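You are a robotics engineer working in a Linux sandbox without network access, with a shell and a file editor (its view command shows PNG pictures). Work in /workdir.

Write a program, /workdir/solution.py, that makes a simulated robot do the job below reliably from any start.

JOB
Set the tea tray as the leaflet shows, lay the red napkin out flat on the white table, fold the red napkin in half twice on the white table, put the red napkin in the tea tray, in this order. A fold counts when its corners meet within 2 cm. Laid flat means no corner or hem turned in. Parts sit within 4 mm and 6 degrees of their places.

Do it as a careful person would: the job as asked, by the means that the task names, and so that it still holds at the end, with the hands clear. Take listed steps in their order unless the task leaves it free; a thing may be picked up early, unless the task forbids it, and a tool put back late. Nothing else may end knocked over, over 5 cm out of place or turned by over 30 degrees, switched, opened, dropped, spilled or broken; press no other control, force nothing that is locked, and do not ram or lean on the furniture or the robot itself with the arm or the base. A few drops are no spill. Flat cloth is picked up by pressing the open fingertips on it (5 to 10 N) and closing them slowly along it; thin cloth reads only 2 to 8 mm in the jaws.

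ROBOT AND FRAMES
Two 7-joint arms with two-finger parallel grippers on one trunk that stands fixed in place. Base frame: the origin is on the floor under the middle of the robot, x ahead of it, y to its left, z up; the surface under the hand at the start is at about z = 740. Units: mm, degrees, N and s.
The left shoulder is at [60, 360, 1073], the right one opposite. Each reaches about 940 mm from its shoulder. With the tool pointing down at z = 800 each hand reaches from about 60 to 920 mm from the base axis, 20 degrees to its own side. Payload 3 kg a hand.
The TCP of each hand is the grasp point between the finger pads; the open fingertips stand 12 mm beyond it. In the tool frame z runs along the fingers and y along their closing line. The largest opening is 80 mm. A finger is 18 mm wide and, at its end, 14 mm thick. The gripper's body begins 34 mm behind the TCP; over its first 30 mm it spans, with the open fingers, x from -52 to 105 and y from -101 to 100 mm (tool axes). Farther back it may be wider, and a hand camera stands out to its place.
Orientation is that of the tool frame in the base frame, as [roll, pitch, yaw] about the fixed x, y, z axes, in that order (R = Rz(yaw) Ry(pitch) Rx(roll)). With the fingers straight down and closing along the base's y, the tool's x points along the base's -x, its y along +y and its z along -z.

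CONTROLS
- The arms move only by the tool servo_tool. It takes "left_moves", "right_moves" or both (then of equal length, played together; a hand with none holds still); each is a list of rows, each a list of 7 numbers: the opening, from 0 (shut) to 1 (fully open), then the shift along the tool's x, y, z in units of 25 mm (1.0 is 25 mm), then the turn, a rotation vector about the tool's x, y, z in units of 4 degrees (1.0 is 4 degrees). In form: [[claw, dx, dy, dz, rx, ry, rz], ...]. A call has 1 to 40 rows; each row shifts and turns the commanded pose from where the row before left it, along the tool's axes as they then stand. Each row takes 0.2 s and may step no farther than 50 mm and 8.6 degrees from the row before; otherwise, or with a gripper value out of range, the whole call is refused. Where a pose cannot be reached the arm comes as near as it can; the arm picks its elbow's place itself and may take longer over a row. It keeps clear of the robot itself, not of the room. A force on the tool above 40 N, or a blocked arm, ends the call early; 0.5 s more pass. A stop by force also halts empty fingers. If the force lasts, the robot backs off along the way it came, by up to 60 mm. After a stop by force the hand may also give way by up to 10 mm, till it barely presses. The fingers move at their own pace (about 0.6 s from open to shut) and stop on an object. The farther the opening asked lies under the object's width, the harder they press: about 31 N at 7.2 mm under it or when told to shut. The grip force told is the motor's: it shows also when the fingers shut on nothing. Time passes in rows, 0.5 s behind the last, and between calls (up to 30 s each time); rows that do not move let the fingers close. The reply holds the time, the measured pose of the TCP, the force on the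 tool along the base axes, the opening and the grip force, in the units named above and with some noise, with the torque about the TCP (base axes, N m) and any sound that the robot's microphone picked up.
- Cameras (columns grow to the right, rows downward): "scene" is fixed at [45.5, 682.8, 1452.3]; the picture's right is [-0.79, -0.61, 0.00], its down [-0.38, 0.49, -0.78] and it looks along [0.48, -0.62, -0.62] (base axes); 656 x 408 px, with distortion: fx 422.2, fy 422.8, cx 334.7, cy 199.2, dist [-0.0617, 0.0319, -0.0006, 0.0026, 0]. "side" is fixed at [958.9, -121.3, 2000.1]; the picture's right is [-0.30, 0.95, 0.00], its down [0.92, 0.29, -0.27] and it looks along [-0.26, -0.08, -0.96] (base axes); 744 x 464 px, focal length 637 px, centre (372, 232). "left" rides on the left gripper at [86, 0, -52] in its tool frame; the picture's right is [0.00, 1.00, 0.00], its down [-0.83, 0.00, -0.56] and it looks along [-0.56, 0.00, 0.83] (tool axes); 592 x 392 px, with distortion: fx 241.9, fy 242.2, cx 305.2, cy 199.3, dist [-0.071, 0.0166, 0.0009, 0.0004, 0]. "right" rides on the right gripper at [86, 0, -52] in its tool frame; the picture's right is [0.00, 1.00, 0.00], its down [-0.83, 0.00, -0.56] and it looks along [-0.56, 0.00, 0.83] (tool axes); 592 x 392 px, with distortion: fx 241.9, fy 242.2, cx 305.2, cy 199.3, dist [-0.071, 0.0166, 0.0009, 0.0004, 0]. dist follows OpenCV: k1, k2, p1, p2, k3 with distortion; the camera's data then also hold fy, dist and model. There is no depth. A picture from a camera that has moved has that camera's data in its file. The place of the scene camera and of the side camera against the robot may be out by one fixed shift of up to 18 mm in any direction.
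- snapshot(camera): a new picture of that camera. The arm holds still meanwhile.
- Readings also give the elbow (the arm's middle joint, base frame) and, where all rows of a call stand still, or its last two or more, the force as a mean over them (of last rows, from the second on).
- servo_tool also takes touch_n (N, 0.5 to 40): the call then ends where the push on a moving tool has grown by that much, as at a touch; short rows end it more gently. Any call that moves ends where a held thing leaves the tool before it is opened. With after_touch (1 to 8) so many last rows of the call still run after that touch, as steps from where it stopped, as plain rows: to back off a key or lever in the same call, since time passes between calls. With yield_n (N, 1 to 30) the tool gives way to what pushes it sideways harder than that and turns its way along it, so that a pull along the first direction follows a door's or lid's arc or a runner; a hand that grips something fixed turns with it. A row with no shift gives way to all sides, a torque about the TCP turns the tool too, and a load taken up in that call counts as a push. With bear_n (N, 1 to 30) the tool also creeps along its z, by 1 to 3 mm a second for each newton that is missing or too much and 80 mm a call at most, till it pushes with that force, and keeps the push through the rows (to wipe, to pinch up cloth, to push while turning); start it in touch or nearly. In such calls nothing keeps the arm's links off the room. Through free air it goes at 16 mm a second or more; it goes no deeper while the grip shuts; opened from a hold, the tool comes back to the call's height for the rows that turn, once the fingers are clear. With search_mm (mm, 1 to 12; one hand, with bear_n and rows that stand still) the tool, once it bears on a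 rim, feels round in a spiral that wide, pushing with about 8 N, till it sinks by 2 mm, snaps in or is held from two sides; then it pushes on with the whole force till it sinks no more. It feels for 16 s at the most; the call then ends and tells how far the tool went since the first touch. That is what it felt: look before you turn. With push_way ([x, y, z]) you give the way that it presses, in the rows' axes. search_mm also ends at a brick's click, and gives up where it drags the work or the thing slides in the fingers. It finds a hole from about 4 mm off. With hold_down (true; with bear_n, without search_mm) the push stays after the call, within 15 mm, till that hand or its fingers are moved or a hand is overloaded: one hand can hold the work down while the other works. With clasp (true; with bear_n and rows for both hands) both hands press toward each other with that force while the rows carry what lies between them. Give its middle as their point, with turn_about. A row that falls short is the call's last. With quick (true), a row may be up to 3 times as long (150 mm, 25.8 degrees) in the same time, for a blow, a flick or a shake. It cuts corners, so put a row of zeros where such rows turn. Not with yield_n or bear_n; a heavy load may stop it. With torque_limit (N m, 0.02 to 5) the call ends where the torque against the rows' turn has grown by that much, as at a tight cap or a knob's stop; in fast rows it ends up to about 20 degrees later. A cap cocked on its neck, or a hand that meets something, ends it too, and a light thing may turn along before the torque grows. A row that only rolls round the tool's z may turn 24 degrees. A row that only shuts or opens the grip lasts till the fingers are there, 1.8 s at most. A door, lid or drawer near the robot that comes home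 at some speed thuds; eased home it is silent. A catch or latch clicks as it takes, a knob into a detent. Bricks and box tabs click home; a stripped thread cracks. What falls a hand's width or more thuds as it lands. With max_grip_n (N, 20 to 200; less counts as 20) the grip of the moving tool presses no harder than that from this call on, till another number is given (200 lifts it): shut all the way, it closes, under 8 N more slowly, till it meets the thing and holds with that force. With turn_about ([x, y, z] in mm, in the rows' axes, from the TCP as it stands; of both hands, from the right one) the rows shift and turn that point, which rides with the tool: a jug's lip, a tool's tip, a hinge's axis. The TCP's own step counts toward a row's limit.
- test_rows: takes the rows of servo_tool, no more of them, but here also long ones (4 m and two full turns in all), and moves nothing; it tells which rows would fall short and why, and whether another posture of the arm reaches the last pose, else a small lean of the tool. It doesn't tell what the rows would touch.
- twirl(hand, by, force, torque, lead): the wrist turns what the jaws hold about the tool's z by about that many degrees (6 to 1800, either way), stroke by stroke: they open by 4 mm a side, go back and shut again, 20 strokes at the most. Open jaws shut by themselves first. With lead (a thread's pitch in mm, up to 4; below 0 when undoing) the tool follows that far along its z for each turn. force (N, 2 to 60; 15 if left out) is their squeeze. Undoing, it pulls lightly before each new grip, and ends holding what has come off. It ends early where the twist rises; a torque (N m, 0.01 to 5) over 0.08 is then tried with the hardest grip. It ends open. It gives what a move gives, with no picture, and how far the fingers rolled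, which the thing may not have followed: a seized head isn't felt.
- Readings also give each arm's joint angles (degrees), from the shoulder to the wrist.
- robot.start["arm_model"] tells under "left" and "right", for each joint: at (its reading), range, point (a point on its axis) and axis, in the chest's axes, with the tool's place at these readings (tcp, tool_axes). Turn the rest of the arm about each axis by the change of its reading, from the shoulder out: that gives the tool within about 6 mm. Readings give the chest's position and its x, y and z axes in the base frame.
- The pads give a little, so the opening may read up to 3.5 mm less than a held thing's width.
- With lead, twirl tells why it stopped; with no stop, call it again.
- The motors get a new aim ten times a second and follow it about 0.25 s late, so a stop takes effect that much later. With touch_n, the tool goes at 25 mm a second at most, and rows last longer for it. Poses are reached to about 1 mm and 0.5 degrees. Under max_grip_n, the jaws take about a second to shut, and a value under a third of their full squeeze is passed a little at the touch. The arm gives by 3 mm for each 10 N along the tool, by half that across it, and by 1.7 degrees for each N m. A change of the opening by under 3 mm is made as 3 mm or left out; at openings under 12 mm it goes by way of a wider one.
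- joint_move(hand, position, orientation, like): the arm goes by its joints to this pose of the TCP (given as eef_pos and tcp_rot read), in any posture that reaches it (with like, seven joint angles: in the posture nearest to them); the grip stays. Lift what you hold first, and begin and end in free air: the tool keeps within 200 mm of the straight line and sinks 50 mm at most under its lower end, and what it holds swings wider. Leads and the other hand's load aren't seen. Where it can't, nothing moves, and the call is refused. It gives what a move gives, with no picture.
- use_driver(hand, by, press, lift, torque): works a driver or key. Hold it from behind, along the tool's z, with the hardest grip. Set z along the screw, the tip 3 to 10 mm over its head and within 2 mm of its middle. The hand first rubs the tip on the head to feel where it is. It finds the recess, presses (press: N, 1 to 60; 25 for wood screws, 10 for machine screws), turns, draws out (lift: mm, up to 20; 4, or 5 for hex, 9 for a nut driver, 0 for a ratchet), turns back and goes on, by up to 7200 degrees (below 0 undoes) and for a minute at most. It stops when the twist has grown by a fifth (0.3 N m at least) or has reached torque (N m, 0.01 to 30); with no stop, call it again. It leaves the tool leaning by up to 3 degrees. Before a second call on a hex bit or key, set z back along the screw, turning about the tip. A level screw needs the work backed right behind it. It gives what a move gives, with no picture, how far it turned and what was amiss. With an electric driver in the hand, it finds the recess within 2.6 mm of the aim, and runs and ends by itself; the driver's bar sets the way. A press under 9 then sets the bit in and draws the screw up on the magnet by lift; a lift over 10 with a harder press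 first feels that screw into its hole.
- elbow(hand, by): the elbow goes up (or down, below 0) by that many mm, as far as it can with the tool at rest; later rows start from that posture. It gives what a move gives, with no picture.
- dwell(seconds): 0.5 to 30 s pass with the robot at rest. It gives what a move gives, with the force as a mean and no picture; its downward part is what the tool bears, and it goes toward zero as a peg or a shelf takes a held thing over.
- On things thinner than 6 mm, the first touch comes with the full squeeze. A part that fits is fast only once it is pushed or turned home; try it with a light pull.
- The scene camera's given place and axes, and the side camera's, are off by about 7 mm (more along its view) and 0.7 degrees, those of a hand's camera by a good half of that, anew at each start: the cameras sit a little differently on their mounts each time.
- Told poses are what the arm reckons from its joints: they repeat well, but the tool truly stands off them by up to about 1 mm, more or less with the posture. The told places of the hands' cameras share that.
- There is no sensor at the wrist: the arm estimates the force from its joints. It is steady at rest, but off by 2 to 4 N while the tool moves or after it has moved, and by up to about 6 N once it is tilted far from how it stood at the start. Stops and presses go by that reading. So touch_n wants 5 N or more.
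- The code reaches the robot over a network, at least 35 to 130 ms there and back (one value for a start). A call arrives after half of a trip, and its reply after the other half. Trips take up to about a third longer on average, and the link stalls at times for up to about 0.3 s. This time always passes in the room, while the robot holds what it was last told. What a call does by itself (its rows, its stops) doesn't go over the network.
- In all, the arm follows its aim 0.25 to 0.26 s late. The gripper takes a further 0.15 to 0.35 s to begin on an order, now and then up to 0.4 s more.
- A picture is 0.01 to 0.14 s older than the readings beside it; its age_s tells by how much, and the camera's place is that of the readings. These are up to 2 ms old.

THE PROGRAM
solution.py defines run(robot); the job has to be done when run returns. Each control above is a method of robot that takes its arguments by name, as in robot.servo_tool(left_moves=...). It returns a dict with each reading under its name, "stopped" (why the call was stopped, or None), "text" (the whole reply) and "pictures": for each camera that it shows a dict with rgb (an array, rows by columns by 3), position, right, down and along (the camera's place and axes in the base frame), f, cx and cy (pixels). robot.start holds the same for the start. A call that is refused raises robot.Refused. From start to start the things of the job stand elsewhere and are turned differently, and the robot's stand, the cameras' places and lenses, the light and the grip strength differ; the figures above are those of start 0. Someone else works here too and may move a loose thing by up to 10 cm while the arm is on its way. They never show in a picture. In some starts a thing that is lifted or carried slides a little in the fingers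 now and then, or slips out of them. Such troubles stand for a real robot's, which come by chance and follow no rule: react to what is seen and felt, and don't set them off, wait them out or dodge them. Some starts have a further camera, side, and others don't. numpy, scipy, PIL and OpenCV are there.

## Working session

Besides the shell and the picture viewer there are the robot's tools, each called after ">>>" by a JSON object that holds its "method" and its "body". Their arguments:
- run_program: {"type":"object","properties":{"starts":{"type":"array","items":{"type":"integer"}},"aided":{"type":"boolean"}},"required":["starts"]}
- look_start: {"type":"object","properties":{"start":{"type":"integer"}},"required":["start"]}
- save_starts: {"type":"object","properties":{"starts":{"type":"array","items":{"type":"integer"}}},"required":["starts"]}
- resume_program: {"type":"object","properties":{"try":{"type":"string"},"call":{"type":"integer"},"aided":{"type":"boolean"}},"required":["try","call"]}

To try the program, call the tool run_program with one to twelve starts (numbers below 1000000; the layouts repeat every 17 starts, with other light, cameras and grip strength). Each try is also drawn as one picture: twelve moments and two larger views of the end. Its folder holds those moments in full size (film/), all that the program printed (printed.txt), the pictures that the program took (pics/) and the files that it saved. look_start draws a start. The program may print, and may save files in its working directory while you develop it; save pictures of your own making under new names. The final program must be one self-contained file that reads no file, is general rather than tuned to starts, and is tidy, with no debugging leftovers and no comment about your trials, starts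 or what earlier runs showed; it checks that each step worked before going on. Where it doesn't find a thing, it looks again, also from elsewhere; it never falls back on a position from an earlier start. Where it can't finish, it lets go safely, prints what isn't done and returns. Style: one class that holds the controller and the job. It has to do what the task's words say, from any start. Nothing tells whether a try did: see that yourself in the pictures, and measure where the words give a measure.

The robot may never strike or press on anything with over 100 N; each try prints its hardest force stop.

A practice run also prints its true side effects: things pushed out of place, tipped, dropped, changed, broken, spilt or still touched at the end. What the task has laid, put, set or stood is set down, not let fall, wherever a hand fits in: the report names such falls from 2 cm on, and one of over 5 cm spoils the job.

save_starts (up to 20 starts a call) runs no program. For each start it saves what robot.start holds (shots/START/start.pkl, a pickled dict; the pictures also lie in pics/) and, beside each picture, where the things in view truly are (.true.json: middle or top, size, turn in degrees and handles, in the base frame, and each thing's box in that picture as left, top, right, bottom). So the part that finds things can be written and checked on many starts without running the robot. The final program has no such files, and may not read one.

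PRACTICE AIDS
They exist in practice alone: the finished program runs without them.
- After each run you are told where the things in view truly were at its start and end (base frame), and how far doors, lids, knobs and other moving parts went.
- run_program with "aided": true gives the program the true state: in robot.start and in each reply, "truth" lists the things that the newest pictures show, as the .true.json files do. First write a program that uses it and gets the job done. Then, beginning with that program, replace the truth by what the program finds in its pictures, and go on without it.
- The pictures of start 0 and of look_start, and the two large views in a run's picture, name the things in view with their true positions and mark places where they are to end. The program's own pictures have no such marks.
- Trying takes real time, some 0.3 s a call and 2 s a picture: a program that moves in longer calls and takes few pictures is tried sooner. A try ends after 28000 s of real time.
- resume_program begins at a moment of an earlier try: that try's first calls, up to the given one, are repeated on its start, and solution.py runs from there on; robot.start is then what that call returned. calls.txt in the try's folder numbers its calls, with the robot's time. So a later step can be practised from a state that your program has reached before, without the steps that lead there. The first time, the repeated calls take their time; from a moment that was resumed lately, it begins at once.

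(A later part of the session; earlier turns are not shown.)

```bash
cd /workdir; cat src/f_fold.py src/g_job.py; tail -15 solution.py
```

```text
    def pat(self, hand, napkin, corners, level):
        """Pat those corners that are within reach down to a level, so that none stands up."""
        for corner in corners:
            spot = at(corner + unit(napkin["centre"] - corner) * 10, level)
            for tilt in (0, 12, -12, 25):
                pose = tool(0, tilt)
                low = spot - pose[:, 2] * (TOUCH - TABLE) + [0, 0, abs(tilt) / 6]
                if self.strain(hand, low + [0, 0, 30], pose) == 0:
                    if self.fly(hand, low + [0, 0, 40], pose, 0.0):
                        self.go(hand, (low, None, None), step=10, rest=0, touch_n=8)
                        self.go(hand, (low + [0, 0, 40], None, None), step=10, rest=0)
                    break

    # --------------------------------------------------------------- folding

    def has_cloth(self, hand, least=0.8):
        return least < self.opening(hand) < 18

    def hem_middles(self, napkin):
        """Middles of the left and right hems, from two opposite views in which the camera's errors cancel."""
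        middles, frame = [], axes(napkin["yaw"])
        for yaw in (90, -90):
            seen = self.see_napkin("left", napkin["centre"], yaw)
            for halfway in (seen["corners"][[1, 0]] + seen["corners"][[2, 3]]) / 2:
                local = (seen["outline"] - halfway) @ frame.T
                hem = local[np.all(np.abs(local) < [20, 60], axis=1), 1]
                middles.append(halfway + frame[1] * np.median(hem))
        return np.mean([middles[:2], middles[2:]], axis=0)

    def side_by_side(self, napkin, spots, claw):
        """Bring both hands over two spots on the napkin; gives a function that moves them alike, or None.

        That function takes points, each a shift along the napkin and a height over the table.
        """
        along = axes(napkin["yaw"])[0]
        poses = {"left": tool(napkin["yaw"] - 90), "right": tool(napkin["yaw"] + 90)}

        def both(*points, **options):
            return self.move({hand: [(at(spot + along * shift, TOUCH + height), poses[hand], None)
                                     for shift, height in points]
                              for hand, spot in zip(HANDS, spots)}, **options)

        for attempt in range(2):
            if all(self.fly(hand, at(spot, TOUCH + 35), poses[hand], claw)
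                   for hand, spot in zip(HANDS, spots)):
                return both
            self.park("right")
            self.park("left")
        return None

    def smooth(self, napkin):
        """Draw the napkin a little way by its near or far corners, which pulls any ridge in it flat."""
        near, far, frame = napkin["corners"][[1, 0]], napkin["corners"][[2, 3]], axes(napkin["yaw"])
        sign, corners = (1, far) if napkin["centre"][0] < NEAREST_FOLD else (-1, near)
        pull = sign * (15 + np.clip(NAPKIN - np.min((far - near) @ frame[0]), 0, 30))
        self.park("left")
        both = self.side_by_side(napkin, corners - np.array([[28 * sign, 22], [28 * sign, -22]]) @ frame, 0.0)
        if both:
            both((0, 4), rest=0)
            both((0, 4), (pull, 4), least=5, rest=1, bear_n=5)
            both((pull, 50), rest=0)
            self.park("right")
        return self.see_napkin("left", napkin["centre"] + [15 * sign, 0])

    def first_fold(self, napkin, least):
        """Pinch the middles of two opposite hems, lift, and lay the two halves down together."""
        inward = np.array([[1.5, -9], [1.5, 9]]) @ axes(napkin["yaw"])
        both = self.side_by_side(napkin, self.hem_middles(napkin) + inward, 0.5)
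        if not both:
            raise RuntimeError("the napkin's hems are out of reach")
        both((0, 7.5), rest=0)
        self.move({hand: [(None, None, None), (None, None, 0.0)] for hand in HANDS},
                  least=[7, 6], rest=3, bear_n=7)
        if all([self.has_cloth(hand, least) for hand in HANDS]):
            both((0, 5), (0, 5), (0, 35), least=[1, 2, 4], rest=0)
            hang, ahead = NAPKIN / 2 - 15, max(0.0, NEAREST_FOLD - napkin["centre"][0])
            if both((0, 60), (0, hang + 50), (35 + ahead, hang + 50), (35 + ahead, hang + 25), step=20):
                both((ahead + 20, hang), (ahead - 25, 0.72 * hang), (ahead - 0.8 * hang, 25),
                     (ahead - hang, 8), step=15)
        self.move({hand: [(None, None, 0.4), (None, None, None),
                          (self.position(hand) + [0, 0, 70], None, None)] for hand in HANDS},
                  least=[1, 2, 4], rest=0)

    def pad_pose(self, tip, way, lean, yaw, width=0.0):
        """Pose with the rear fingertip at tip and the hand leaning toward the level direction way."""
        leaning = turn(np.cross([0, 0, 1], at(way, 0)), lean)
        return tip + leaning @ at(way * width / 2, TOUCH - TABLE), leaning @ tool(yaw), width / 80

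    def end_of(self, napkin, sign):
        """Middle of the napkin's far (sign 1) or near (sign -1) end."""
        along, across = frame = axes(napkin["yaw"])
        local = (napkin["outline"] - napkin["centre"]) @ frame.T * [sign, 1]
        hem = local[(local[:, 0] > 0) & (np.abs(local[:, 1]) < 30), 0]
        sides = local[np.abs(local[:, 0] - np.median(hem) + 25) < 15, 1]
        return napkin["centre"] + along * sign * np.median(hem) + across * (sides.min() + sides.max()) / 2

    def near_end(self, strip):
        """Where the middle of the strip's near end would lie if it did not droop over the table's edge."""
        along, seen = axes(strip["yaw"])[0], self.end_of(strip, -1)
        return seen + along * ((self.end_of(strip, 1) - seen) @ along - NAPKIN - 2.5)

    def near_corner(self, napkin):
        return napkin["outline"][napkin["outline"][:, 0].argmin()]

    def hang_over_edge(self, hand, napkin, y, yaw, overhang):
        """Slide the napkin till its near end (at yaw 0) or corner (at yaw 45) is past the table's edge."""
        for attempt in range(7):
            end = self.near_corner(napkin) if yaw else self.near_end(napkin)
            goal = np.array([self.near_edge - overhang + (napkin["centre"] - end)[0], y])
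            spin = wrap(yaw - napkin["yaw"], 90)
            placed = np.all(np.abs(napkin["centre"] - goal) < [3 + attempt / 3, 15])
            if placed and abs(spin) < (4 if yaw else 2.5):
                return napkin
            self.slide(hand, napkin["centre"], goal, spin)
            napkin = self.see_napkin(hand, goal)
        raise RuntimeError("the napkin does not slide to the table's edge")

    def edge_pose(self, hand, y, tip, lean, width=0.0):
        """Pose with the rear fingertip at tip, which is counted ahead and up from the table's edge."""
        return self.pad_pose(np.array([self.near_edge + tip[0], y, TABLE + tip[1]]), np.array([1.0, 0.0]),
                             lean, 90 if hand == "right" else -90, width)

    def scoop(self, hand, y, least):
        """Raise an overhanging end with one pad and shut on it; lets go if the jaws read under least."""
        if not self.fly(hand, *self.edge_pose(hand, y, (-42, 45), -12, 79), clear=TABLE + 130):
            raise RuntimeError("the table's edge is out of reach")
        for ease in (0, 4, 9, 12):      # close to the robot's body the hand has to lean less while it is low
            way = [self.edge_pose(hand, y, (-42, -2), -12, 79),
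                   self.edge_pose(hand, y, (-40, -17), ease / 3 - 22, 79),
                   *[self.edge_pose(hand, y, tip, np.interp(tip[1], [-23, -10], [ease - 32, -32]), 79)
                     for tip in SCOOP[:-1]]]
            if self.in_reach(hand, way):
                break
        if self.go(hand, *way, step=6, rest=1, touch_n=18):
            # The jaws follow two rows late, so each pose is reckoned for the width of two rows before.
            widths, tips = np.linspace(79, 0, 11), np.linspace(*SCOOP[-2:], 13)
            self.go(hand, *[(*self.edge_pose(hand, y, tips[i], -32, widths[max(0, i - 2)])[:2],
                             widths[min(i, 10)] / 80) for i in range(1, 13)], step=6)
            if self.has_cloth(hand, least):
                return True
        self.let_go(hand, y)
        return False

    def let_go(self, hand, y):
        """Open the jaws at the table's edge and draw the pad out from under the cloth."""
        self.go(hand, self.edge_pose(hand, y, (0, 14), -20, 79), self.edge_pose(hand, y, (-20, 4), -16, 79),
                self.edge_pose(hand, y, (-40, 0), -12, 79), self.edge_pose(hand, y, (-40, 45), -12, 79),
                least=[10, 4, 4, 2])

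    def let_down(self, hand, tip, way, yaw):
        """Lean forward, open the front finger away from the held hem so that it sinks flat, and rise."""
        self.go(hand, self.pad_pose(tip + [0, 0, 2], way, 20, yaw), least=6)
        self.go(hand, (None, None, 0.2), rest=4)
        self.go(hand, self.pad_pose(tip + [0, 0, 10], way, 12, yaw, 56), least=6, rest=4)
        self.go(hand, self.pad_pose(tip + [0, 0, 70], way, 0, yaw, 56), least=3, rest=0)

    def far_hem(self, hand, strip):
        """How far the strip's far hem now lies ahead of its place in strip, or NaN if it does not show."""
        far = self.end_of(strip, 1)
        outline = self.red_outline(self.look(hand), far)[0]
        local = np.empty((0, 2)) if outline is None else (outline - far) @ axes(strip["yaw"]).T
        hem = local[(np.abs(local[:, 0] + 12) < 30) & (np.abs(local[:, 1]) < 30), 0]
        return np.median(hem) if len(hem) > 20 else np.nan

    def second_fold(self, hand, strip, least):
        """Take the strip's near end at the table's edge and carry it over onto the far end; True if it held.

        The strip is first drawn taut; two pictures from one place tell how far that shifts the far end.
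        The hand leans back all the way, so that the free corners trail and are not tucked under.
        """
        ahead, yaw, (along, across) = np.array([1.0, 0.0]), 90 if hand == "right" else -90, axes(strip["yaw"])
        far, start = self.end_of(strip, 1), np.array([self.near_edge - 3, self.near_end(strip)[1]])

        def arch(goal, shares):
            heights = TABLE + np.interp(shares, [0, 0.2, 0.65, 1], [16, 65, 65, 24])
            leans = np.interp(shares, [0, 0.15, 0.7, 1], [-20, -25, -25, -14])
            return [self.pad_pose(at(start + (goal - start) * share, z), ahead, lean, yaw)
                    for share, z, lean in zip(shares, heights, leans)]

        rise = arch(far - along * 40, np.linspace(0, 0.6, 10))
        self.fly(hand, *rise[-1])
        before = self.far_hem(hand, strip)
        if not self.scoop(hand, start[1], least):
            return False
        self.go(hand, rise[0], step=4)
        self.go(hand, *rise[1:], step=20)
        drawn = np.nan_to_num(before - self.far_hem(hand, strip), nan=8.5)
        goal = far - along * (drawn + np.interp(drawn, [5, 20], [21, 27])) + across * 3
        self.go(hand, *arch(goal, np.linspace(0.6, 1, 8)[1:]), step=20)
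        self.let_down(hand, at(goal, TABLE + 14), ahead, yaw)
        return True

    def carry_to_tray(self, y, least):
        """Take the folded napkin by its loose corners and lay it down on the free part of the tray."""
        if not self.scoop("right", y, least):
            return False
        start, back = np.array([self.near_edge + 9, y, TABLE + 20]), np.array([-1.0, 0.0])
        way, yaw, hang = unit([-1.0, 1.0]) @ axes(self.tray[2]), 45 + self.tray[2], 195.0
        goal = at(self.on_tray([0, 55]) + way * 78, TRAY_FLOOR + 14)

        def over(behind, above, lean):
            return self.pad_pose(goal + at(-way * behind, above), way, lean, yaw)

        self.go("right", self.pad_pose(start + [30, 0, 70], back, 10, 90),
                self.pad_pose(at(start + [90, 0, 0], TABLE + hang + 55), back, 0, 90),
                over(hang + 15, hang + 30, 0), step=15)
        self.go("right", *[over(behind * hang, above * hang, lean) for behind, above, lean in (
            (1.0, 0.9, 0), (0.75, 0.65, 4), (0.45, 0.37, 8), (0.2, 0.13, 10), (0, 0, 12))], step=12)
        self.let_down("right", goal, way, yaw)
        return True

    # --------------------------------------------------------------- the job

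    def set_tray(self):
        self.survey()
        for name in PARTS:
            self.set_part(name)
        self.park("right")

    def survey_left(self):
        """Set the left camera true and measure the free part of the table with it."""
        view = self.look_from("left", (-90, 400), 335, 0, 15)
        self.calibrate("left", [((-60, 185), 200, 45, 20), ((-40, 190), 170, 90, 20),
                                ((-80, 120), 250, 105, 22)])
        self.left_edge = self.find_edge("left", view, (-100, 300), (0, 1))
        error = self.find_edge("left", view, (-160, 350), (-1, 0)) - self.near_edge
        if abs(error) < 10:
            self.mount["left"][:3] -= view["axes"][:, 0] * error

    def edge_work(self):
        """The hand that reaches the whole strip when it lies at the near edge, and where along the edge."""
        y = self.tray[1] + 285
        if np.linalg.norm([self.near_edge + 297, y] - SHOULDER["right"]) < 760:
            return "right", y
        return "left", max(y, 110.0)

    def lay_out(self):
        self.survey_left()
        self.napkin = self.lay_flat(self.see_napkin("left", self.work_spot()))

    def has_size(self, *size):
        """Whether the napkin was last seen as a neat oblong of about these shares of its side."""
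        excess = np.sort(self.napkin["size"]) - np.multiply(size, NAPKIN)
        return np.all((excess > -12) & (excess < 28)) and self.napkin["gaps"].max() < 24

    def fold_once(self):
        for least in (1.65, 1.55, 0.8, 0.8):
            self.first_fold(self.smooth(self.napkin), least)
            self.park("right")
            self.napkin = self.see_napkin("left", self.work_spot())
            if self.has_size(0.5, 1):
                return
            self.napkin = self.lay_flat(self.napkin)
        raise RuntimeError("the first fold does not take")

    def fold_twice(self):
        hand, y = self.edge_work()
        if hand == "right":
            self.park("left")
        spot = np.array([self.near_edge + NAPKIN / 2 + 25, max(y, self.napkin["centre"][1])])
        self.slide(hand, self.napkin["centre"], spot, 90 - self.napkin["yaw"])
        self.napkin = self.see_napkin(hand, spot)
        for least in (1.95, 1.85, 0.8, 0.8):
            strip = self.hang_over_edge(hand, self.napkin, y, 0, 22)
            carried = self.second_fold(hand, strip, least)
            self.napkin = self.see_napkin(hand, strip["centre"] + [70 * carried, 0])
            if self.napkin["size"][0] < 0.9 * NAPKIN:
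                break
        self.pat(hand, self.napkin, self.napkin["corners"][2:3], TABLE + 5)
        self.napkin = self.see_napkin(hand, self.napkin["centre"])
        if not self.has_size(0.5, 0.5):
            raise RuntimeError("the corners of the second fold do not meet")

    def put_away(self):
        hand, y = self.edge_work()
        spot = np.array([self.near_edge + 125, y + 25])
        self.slide(hand, self.napkin["centre"], spot, 135 - self.napkin["yaw"])
        self.park("left")
        for least in (2.75, 2.4, 0.8, 0.8):
            self.napkin = self.hang_over_edge("right", self.see_napkin("right", spot), y, 45, 29)
            if self.carry_to_tray(self.near_corner(self.napkin)[1], least):
                break
        else:
            raise RuntimeError("the folded napkin cannot be picked up")
        self.napkin = self.see_napkin("right", self.on_tray([-20, 48]))
        self.pat("right", self.napkin, self.napkin["corners"][1:2], TRAY_FLOOR + 4)
        self.napkin = self.see_napkin("right", self.on_tray([-20, 48]))
        inside = np.all(np.abs((self.napkin["outline"] - self.tray[:2]) @ axes(self.tray[2]).T) < TRAY_HALF)
        if not (inside and self.has_size(0.5, 0.5)):
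            raise RuntimeError("the napkin does not lie folded within the tray")

    def check_tray(self):
        """Look once more at the top part in each ring."""
        for name in ("milk jug", "sugar pot lid", "tea infuser"):
            view = self.look_from("right", (PARTS[name]["ring"], RING_ROW), 160, self.tray[2], 0)
            self.follow_tray(view)
            foot, share = self.fit_part(view, name, self.seat(name))
            if share < 0.3 or np.linalg.norm(foot - self.seat(name)) > 4:
                raise RuntimeError(f"the {name} is no longer seen in its place")

    def withdraw(self):
        """Set down whatever a hand still holds and take both hands clear."""
        for hand in HANDS:
            if self.grips(hand):
                self.go(hand, (at(self.position(hand), TOUCH + 2), None, None), step=5, touch_n=6)
                self.go(hand, (None, None, 1.0), least=4, rest=4)
            self.park(hand)

    def do_job(self):
        steps = (("set the tea tray", self.set_tray), ("lay the napkin flat", self.lay_out),
                 ("fold it once", self.fold_once), ("fold it again", self.fold_twice),
                 ("put it in the tray", self.put_away), ("check the tea set", self.check_tray))
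        for number, (_, step) in enumerate(steps):
            try:
                step()
            except (RuntimeError, ValueError, self.robot.Refused) as trouble:
                print(f"Not done: {', '.join(words for words, _ in steps[number:])}; {trouble}.")
                break
        else:
            print("The tray is set, and the napkin lies folded in it.")
        self.withdraw()


def run(robot):
    TeaJob(robot).do_job()
    s.robot.snapshot(camera='scene'); t=np.array(s.robot.T["white table_top"]["top"][:2])-[50,93]
    s.tray=np.append(t,0.); s.near_edge=t[0]-274; s.left_edge=t[1]+639; s.wall=t[1]-450; s.claw={h:min(1,s.opening(h)/80) for h in HANDS}
def run(robot):
    s=Dev(Spy(robot))
    if robot.start['clock']>200:
        truth_state(s); print('elbow',s.state['left_elbow'],s.state['left_joint angles']); s.napkin=s.see_napkin('left',s.work_spot()); s.fold_once()
        print(''.join(l[:150].rstrip()+'\n' for l in open('log.txt') if l[0] in 'NRH' or 'TEXT' in l or 'side_by' in l)); return
    name='tea infuser'
    def rel(tag):
        s.robot.snapshot(camera='right'); t=s.robot.T[name]
        print(tag,s.position('right'),s.opening('right'),s.state['right_finger_force'],t['centre'],t['foot_top_z'],t['tilt'],str(s.state['stopped'])[:60])
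    s.go('right',(None,None,(s.opening('right')-3.5)/80),rest=2); print(s.opening('right'),s.state['right_finger_force'])
    p=s.position('right')
    s.go('right',(at(p,844),None,None),step=12,rest=0); rel('lifted')
    s.go('right',(at(p+[100,60,0],844),None,None),step=18); rel('later')
```

>>> {"method": "resume_program", "body": {"try": "099_start330", "call": 142, "aided": true}}

```text
start 330: the program ran to its end; ended at 361 s after 33 calls; force stops 0; side effects: none; picture: runs/103_start330/film.png
truly, at the start (base frame, mm): tea glass middle [322.0, 116.0, 784.0], turned -125.0 degrees; tea infuser middle [422.0, -413.0, 776.0], turned 170.0 degrees; sugar pot middle [342.0, -216.0, 768.0], turned 89.0 degrees; sugar pot lid middle [290.0, 19.0, 756.0], turned -133.0 degrees; milk jug middle [325.0, -80.0, 774.0], turned 97.0 degrees; red napkin middle [442.0, 328.0, 744.0], its own corners [[479.0, 292.0, 741.0], [579.0, 487.0, 741.0], [405.0, 302.0, 741.0], [301.0, 179.0, 741.0]], 70% lying open; white table top [575.0, -17.0, 740.0], turned 90.0 degrees; tea tray top [525.0, -62.0, 747.0], turned -90.0 degrees; leaflet middle [782.0, -232.0, 873.0], turned -88.0 degrees; tea tray middle [525.0, -110.0, 750.0], turned -90.0 degrees
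truly, at the end (base frame, mm): tea glass middle [610.0, -239.0, 791.0], turned -126.0 degrees; tea infuser middle [609.0, -240.0, 811.0], turned 169.0 degrees; sugar pot middle [523.0, -240.0, 775.0], turned -1.0 degrees; sugar pot lid middle [523.0, -239.0, 811.0], turned -88.0 degrees; milk jug middle [438.0, -239.0, 781.0], turned 97.0 degrees; red napkin middle [451.0, 301.0, 742.0], its own corners [[526.0, 135.0, 742.0], [527.0, 451.0, 742.0], [521.0, 459.0, 741.0], [519.0, 145.0, 741.0]], 53% lying open; white table top [575.0, -17.0, 740.0], turned 90.0 degrees; tea tray top [525.0, -62.0, 747.0], turned -90.0 degrees
truly, parts that move: pizza box lid flap turns from 90 (shut) to 0 (open) degrees: 0 at the start, 0 to 0 on the way, 0 at the end; pizza box right lid wing turns from 90 (shut) to 0 (open) degrees: 0 at the start, 0 to 0 on the way, 0 at the end; pizza box lid turns from 90 (shut) to 0 (open) degrees: 0 at the start, 0 to 0 on the way, 0 at the end; pizza box left lid wing turns from 90 (shut) to 0 (open) degrees: 0 at the start, 0 to 0 on the way, 0 at the end; pizza box back wall turns from 90 (shut) to 0 (open) degrees: -0 at the start, -0 to -0 on the way, -0 at the end; pizza box right back ear turns from 90 (shut) to 0 (open) degrees: 0 at the start, 0 to 0 on the way, 0 at the end; pizza box left back ear turns from 90 (shut) to 0 (open) degrees: 0 at the start, 0 to 0 on the way, 0 at the end
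elbow [148.0, 47.1, 1108.0] [-91.5, -79.9, 104.6, 113.3, 86.1, 72.5, -22.8]
N c[-69. 410.] yaw 0.0 size [314. 321.] gap 14 | [614 449](-2,-312,1) (0,0,1) (-309,8,2) (-311,-300,1) top 748.0 max 443
  #6 [288] <genexpr>/side_by_side left n=15 [584.0, 427.4, 785.9] [-179.7, -0.1, 90.1] F [-0.6, 0.6, -0.5] open 0.0
  #7 [292] <genexpr>/side_by_side right n=19 [582.1, 160.8, 787.3] [179.8, 0.0, -90.4] F [0.0, -0.6, -1.7] open 0.0
N c[-54. 410.] yaw 0.0 size [320. 318.] gap 12 | [632 449](-2,-311,1) (0,0,1) (-317,5,1) (-315,-303,1) top 746.0 max 446
N c[-53. 408.] yaw 0.5 size [319. 321.] gap 14 | [632 449](-2,-311,1) (0,0,1) (-317,5,1) (-315,-303,1) top 746.0 max 446
     TEXT ['left hand out of reach, approached as far as the arm can: row 10 (row 10: joint 2, 7 at its end (1 is at the shoulder); short by 0.0 mm an
     TEXT ['left hand out of reach, approached as far as the arm can: row 2 (row 2: joint 2, 7 at its end (1 is at the shoulder); short by 24.0 mm and
N c[-54. 411.] yaw 0.0 size [318. 318.] gap 12 | [632 449](-2,-311,1) (0,0,1) (-317,5,1) (-315,-303,1) top 746.0 max 446
  #22 [324] <genexpr>/side_by_side left n=10 [474.7, 449.5, 788.3] [179.8, 0.0, 90.3] F [-0.1, 0.9, -0.1] open 40.0
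  #23 [328] <genexpr>/side_by_side right n=18 [477.3, 158.2, 784.8] [179.9, -0.3, -90.3] F [0.8, 0.3, -1.1] open 39.8
H left 2.0
H right 2.0
N c[-74. 410.] yaw 0.0 size [159. 324.] gap 9 | [527 451](-1,-316,2) (0,0,2) (-6,8,1) (-8,-306,1) top 754.0 max 324
```

>>> {"method": "resume_program", "body": {"try": "099_start245", "call": 33, "aided": true}}

```text
start 245: the program ran to its end; ended at 65 s after 5 calls; force stops 0; side effects: tea infuser is still touched; picture: runs/104_start245/film.png
truly, at the start (base frame, mm): tea glass middle [322.0, 116.0, 784.0], turned -125.0 degrees; tea infuser middle [422.0, -413.0, 776.0], turned 170.0 degrees; sugar pot middle [342.0, -216.0, 768.0], turned 89.0 degrees; sugar pot lid middle [290.0, 19.0, 756.0], turned -133.0 degrees; milk jug middle [325.0, -80.0, 774.0], turned 97.0 degrees; red napkin middle [442.0, 328.0, 744.0], its own corners [[479.0, 292.0, 741.0], [579.0, 487.0, 741.0], [405.0, 302.0, 741.0], [301.0, 179.0, 741.0]], 70% lying open; white table top [575.0, -17.0, 740.0], turned 90.0 degrees; tea tray top [525.0, -62.0, 747.0], turned -90.0 degrees; tea tray middle [525.0, -110.0, 750.0], turned -90.0 degrees; leaflet middle [782.0, -232.0, 873.0], turned -88.0 degrees
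truly, at the end (base frame, mm): tea glass middle [610.0, -239.0, 791.0], turned -126.0 degrees; tea infuser middle [523.0, -352.0, 808.0], turned 170.0 degrees; sugar pot middle [342.0, -216.0, 768.0], turned 89.0 degrees; sugar pot lid middle [290.0, 19.0, 756.0], turned -133.0 degrees; milk jug middle [325.0, -80.0, 774.0], turned 97.0 degrees; red napkin middle [442.0, 328.0, 744.0], its own corners [[479.0, 292.0, 741.0], [579.0, 487.0, 741.0], [405.0, 302.0, 741.0], [301.0, 179.0, 741.0]], 70% lying open; white table top [575.0, -17.0, 740.0], turned 90.0 degrees; tea tray top [525.0, -62.0, 747.0], turned -90.0 degrees; tea tray middle [525.0, -110.0, 750.0], turned -90.0 degrees; leaflet middle [782.0, -232.0, 873.0], turned -88.0 degrees; pizza box lid flap middle [458.0, 640.0, 741.0], turned to 0.0 degrees (shut 90.0, open 0.0); pizza box right lid wing middle [340.0, 759.0, 741.0], turned to 0.0 degrees (shut 90.0, open 0.0); pizza box lid middle [458.0, 763.0, 741.0], turned to 0.0 degrees (shut 90.0, open 0.0); pizza box left lid wing middle [575.0, 759.0, 741.0], turned to 0.0 degrees (shut 90.0, open 0.0); pizza box back wall middle [458.0, 890.0, 741.0], turned to -0.0 degrees (shut 90.0, open 0.0); pizza box right back ear middle [331.0, 890.0, 741.0], turned to 0.0 degrees (shut 90.0, open 0.0)
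truly, parts that move: pizza box lid flap turns from 90 (shut) to 0 (open) degrees: 0 at the start, 0 to 0 on the way, 0 at the end; pizza box right lid wing turns from 90 (shut) to 0 (open) degrees: 0 at the start, 0 to 0 on the way, 0 at the end; pizza box lid turns from 90 (shut) to 0 (open) degrees: 0 at the start, 0 to 0 on the way, 0 at the end; pizza box left lid wing turns from 90 (shut) to 0 (open) degrees: 0 at the start, 0 to 0 on the way, 0 at the end; pizza box back wall turns from 90 (shut) to 0 (open) degrees: -0 at the start, -0 to -0 on the way, -0 at the end; pizza box right back ear turns from 90 (shut) to 0 (open) degrees: 0 at the start, 0 to 0 on the way, 0 at the end
57.1 16.1
lifted [ 422.  -411.3  843.4] 57.1 15.5 [421.0, -412.0, 808.0] [772.0, 844.0] 0 None
later [ 523.1 -352.4  844.2] 57.4 16.0 [523.0, -352.0, 808.0] [772.0, 844.0] 0 None
```

>>> {"method": "resume_program", "body": {"try": "077_start208", "call": 33, "aided": true}}

```text
start 208: the program ran to its end; ended at 64 s after 5 calls; force stops 0; side effects: none; picture: runs/105_start208/film.png
truly, at the start (base frame, mm): tea glass middle [372.0, -89.0, 784.0], turned 69.0 degrees; tea infuser middle [379.0, -534.0, 776.0], turned -179.0 degrees; sugar pot middle [490.0, -608.0, 768.0], turned -135.0 degrees; sugar pot lid middle [388.0, -200.0, 756.0], turned 163.0 degrees; milk jug middle [329.0, -315.0, 774.0], turned 27.0 degrees; red napkin middle [588.0, 85.0, 744.0], its own corners [[623.0, 48.0, 741.0], [724.0, 243.0, 741.0], [551.0, 58.0, 741.0], [447.0, -65.0, 741.0]], 70% lying open; white table top [625.0, -217.0, 740.0], turned 90.0 degrees; tea tray top [575.0, -262.0, 747.0], turned -90.0 degrees; tea tray middle [575.0, -310.0, 750.0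], turned -90.0 degrees
truly, at the end (base frame, mm): tea glass middle [663.0, -440.0, 791.0], turned 70.0 degrees; tea infuser middle [379.0, -528.0, 778.0], turned 180.0 degrees; sugar pot middle [490.0, -608.0, 768.0], turned -135.0 degrees; sugar pot lid middle [388.0, -200.0, 756.0], turned 163.0 degrees; milk jug middle [329.0, -315.0, 774.0], turned 27.0 degrees; red napkin middle [588.0, 85.0, 744.0], its own corners [[623.0, 48.0, 741.0], [724.0, 243.0, 741.0], [551.0, 58.0, 741.0], [447.0, -65.0, 741.0]], 70% lying open; white table top [625.0, -217.0, 740.0], turned 90.0 degrees; tea tray top [575.0, -262.0, 747.0], turned -90.0 degrees; tea tray middle [575.0, -310.0, 750.0], turned -90.0 degrees; pizza box right lid wing middle [390.0, 559.0, 741.0], turned to 0.0 degrees (shut 90.0, open 0.0); pizza box lid middle [508.0, 563.0, 741.0], turned to 0.0 degrees (shut 90.0, open 0.0); pizza box lid flap middle [508.0, 440.0, 741.0], turned to 0.0 degrees (shut 90.0, open 0.0); pizza box left lid wing middle [625.0, 559.0, 741.0], turned to 0.0 degrees (shut 90.0, open 0.0)
truly, parts that move: pizza box right lid wing turns from 90 (shut) to 0 (open) degrees: 0 at the start, 0 to 0 on the way, 0 at the end; pizza box lid turns from 90 (shut) to 0 (open) degrees: 0 at the start, 0 to 0 on the way, 0 at the end; pizza box lid flap turns from 90 (shut) to 0 (open) degrees: 0 at the start, 0 to 0 on the way, 0 at the end; pizza box left lid wing turns from 90 (shut) to 0 (open) degrees: 0 at the start, 0 to 0 on the way, 0 at the end
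56.0 12.9
lifted [ 378.5 -534.7  843.8] 56.0 0.0 [380.0, -521.0, 782.0] [738.0, 827.0] 18 None
later [ 381.8 -533.   844. ] 51.6 0.0 [379.0, -527.0, 778.0] [740.0, 816.0] 4 stopped in row 1 (right hand): the held thing left the tool;
```

>>> {"method": "resume_program", "body": {"try": "069_start44", "call": 33, "aided": true}}

```text
start 44: the program ran to its end; ended at 64 s after 5 calls; force stops 0; side effects: tea infuser on the floor; picture: runs/106_start44/film.png
truly, at the start (base frame, mm): tea glass middle [419.0, 82.0, 784.0], turned -104.0 degrees; tea infuser middle [539.0, -453.0, 776.0], turned 56.0 degrees; sugar pot middle [481.0, -341.0, 768.0], turned 2.0 degrees; sugar pot lid middle [477.0, -37.0, 756.0], turned 53.0 degrees; milk jug middle [488.0, -256.0, 774.0], turned -174.0 degrees; red napkin middle [611.0, 226.0, 744.0], its own corners [[643.0, 189.0, 741.0], [757.0, 375.0, 741.0], [572.0, 202.0, 741.0], [460.0, 85.0, 741.0]], 72% lying open; white table top [725.0, -117.0, 740.0], turned 90.0 degrees; tea tray top [675.0, -162.0, 747.0], turned -90.0 degrees; tea tray middle [675.0, -210.0, 750.0], turned -90.0 degrees
truly, at the end (base frame, mm): tea glass middle [763.0, -339.0, 791.0], turned -104.0 degrees; tea infuser middle [488.0, -418.0, 765.0], turned 6.0 degrees; sugar pot middle [481.0, -341.0, 768.0], turned 2.0 degrees; sugar pot lid middle [477.0, -37.0, 756.0], turned 53.0 degrees; milk jug middle [488.0, -256.0, 774.0], turned -174.0 degrees; red napkin middle [611.0, 226.0, 744.0], its own corners [[643.0, 189.0, 741.0], [757.0, 375.0, 741.0], [572.0, 202.0, 741.0], [460.0, 85.0, 741.0]], 72% lying open; white table top [725.0, -117.0, 740.0], turned 90.0 degrees; tea tray top [675.0, -162.0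, 747.0], turned -90.0 degrees; tea tray middle [675.0, -210.0, 750.0], turned -90.0 degrees; pizza box right lid wing middle [490.0, 659.0, 741.0], turned to 0.0 degrees (shut 90.0, open 0.0); pizza box lid middle [608.0, 663.0, 741.0], turned to 0.0 degrees (shut 90.0, open 0.0); pizza box lid flap middle [608.0, 540.0, 741.0], turned to 0.0 degrees (shut 90.0, open 0.0); pizza box back wall middle [608.0, 790.0, 741.0], turned to -0.0 degrees (shut 90.0, open 0.0); leaflet middle [944.0, -243.0, 873.0], turned -89.0 degrees
truly, parts that move: pizza box right lid wing turns from 90 (shut) to 0 (open) degrees: 0 at the start, 0 to 0 on the way, 0 at the end; pizza box lid turns from 90 (shut) to 0 (open) degrees: 0 at the start, 0 to 0 on the way, 0 at the end; pizza box lid flap turns from 90 (shut) to 0 (open) degrees: 0 at the start, 0 to 0 on the way, 0 at the end; pizza box back wall turns from 90 (shut) to 0 (open) degrees: -0 at the start, -0 to -0 on the way, -0 at the end
56.3 25.7
lifted [ 539.4 -454.1  843.3] 56.8 0.4 [540.0, -443.0, 786.0] [742.0, 831.0] 16 None
later [ 543.4 -451.7  843.5] 52.8 0.1 [497.0, -414.0, 766.0] [721.0, 811.0] 81 stopped in row 1 (right hand): the held thing left the tool;
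```

```bash
cd /workdir; cat src/[a-g]_*.py > solution.py; python -c "compile(open('solution.py').read(),'s','exec')" && wc -l solution.py; cp solution.py dev/clean_v2.py; awk 'length>110' solution.py | wc -l
```

```text
1126 solution.py
0
```

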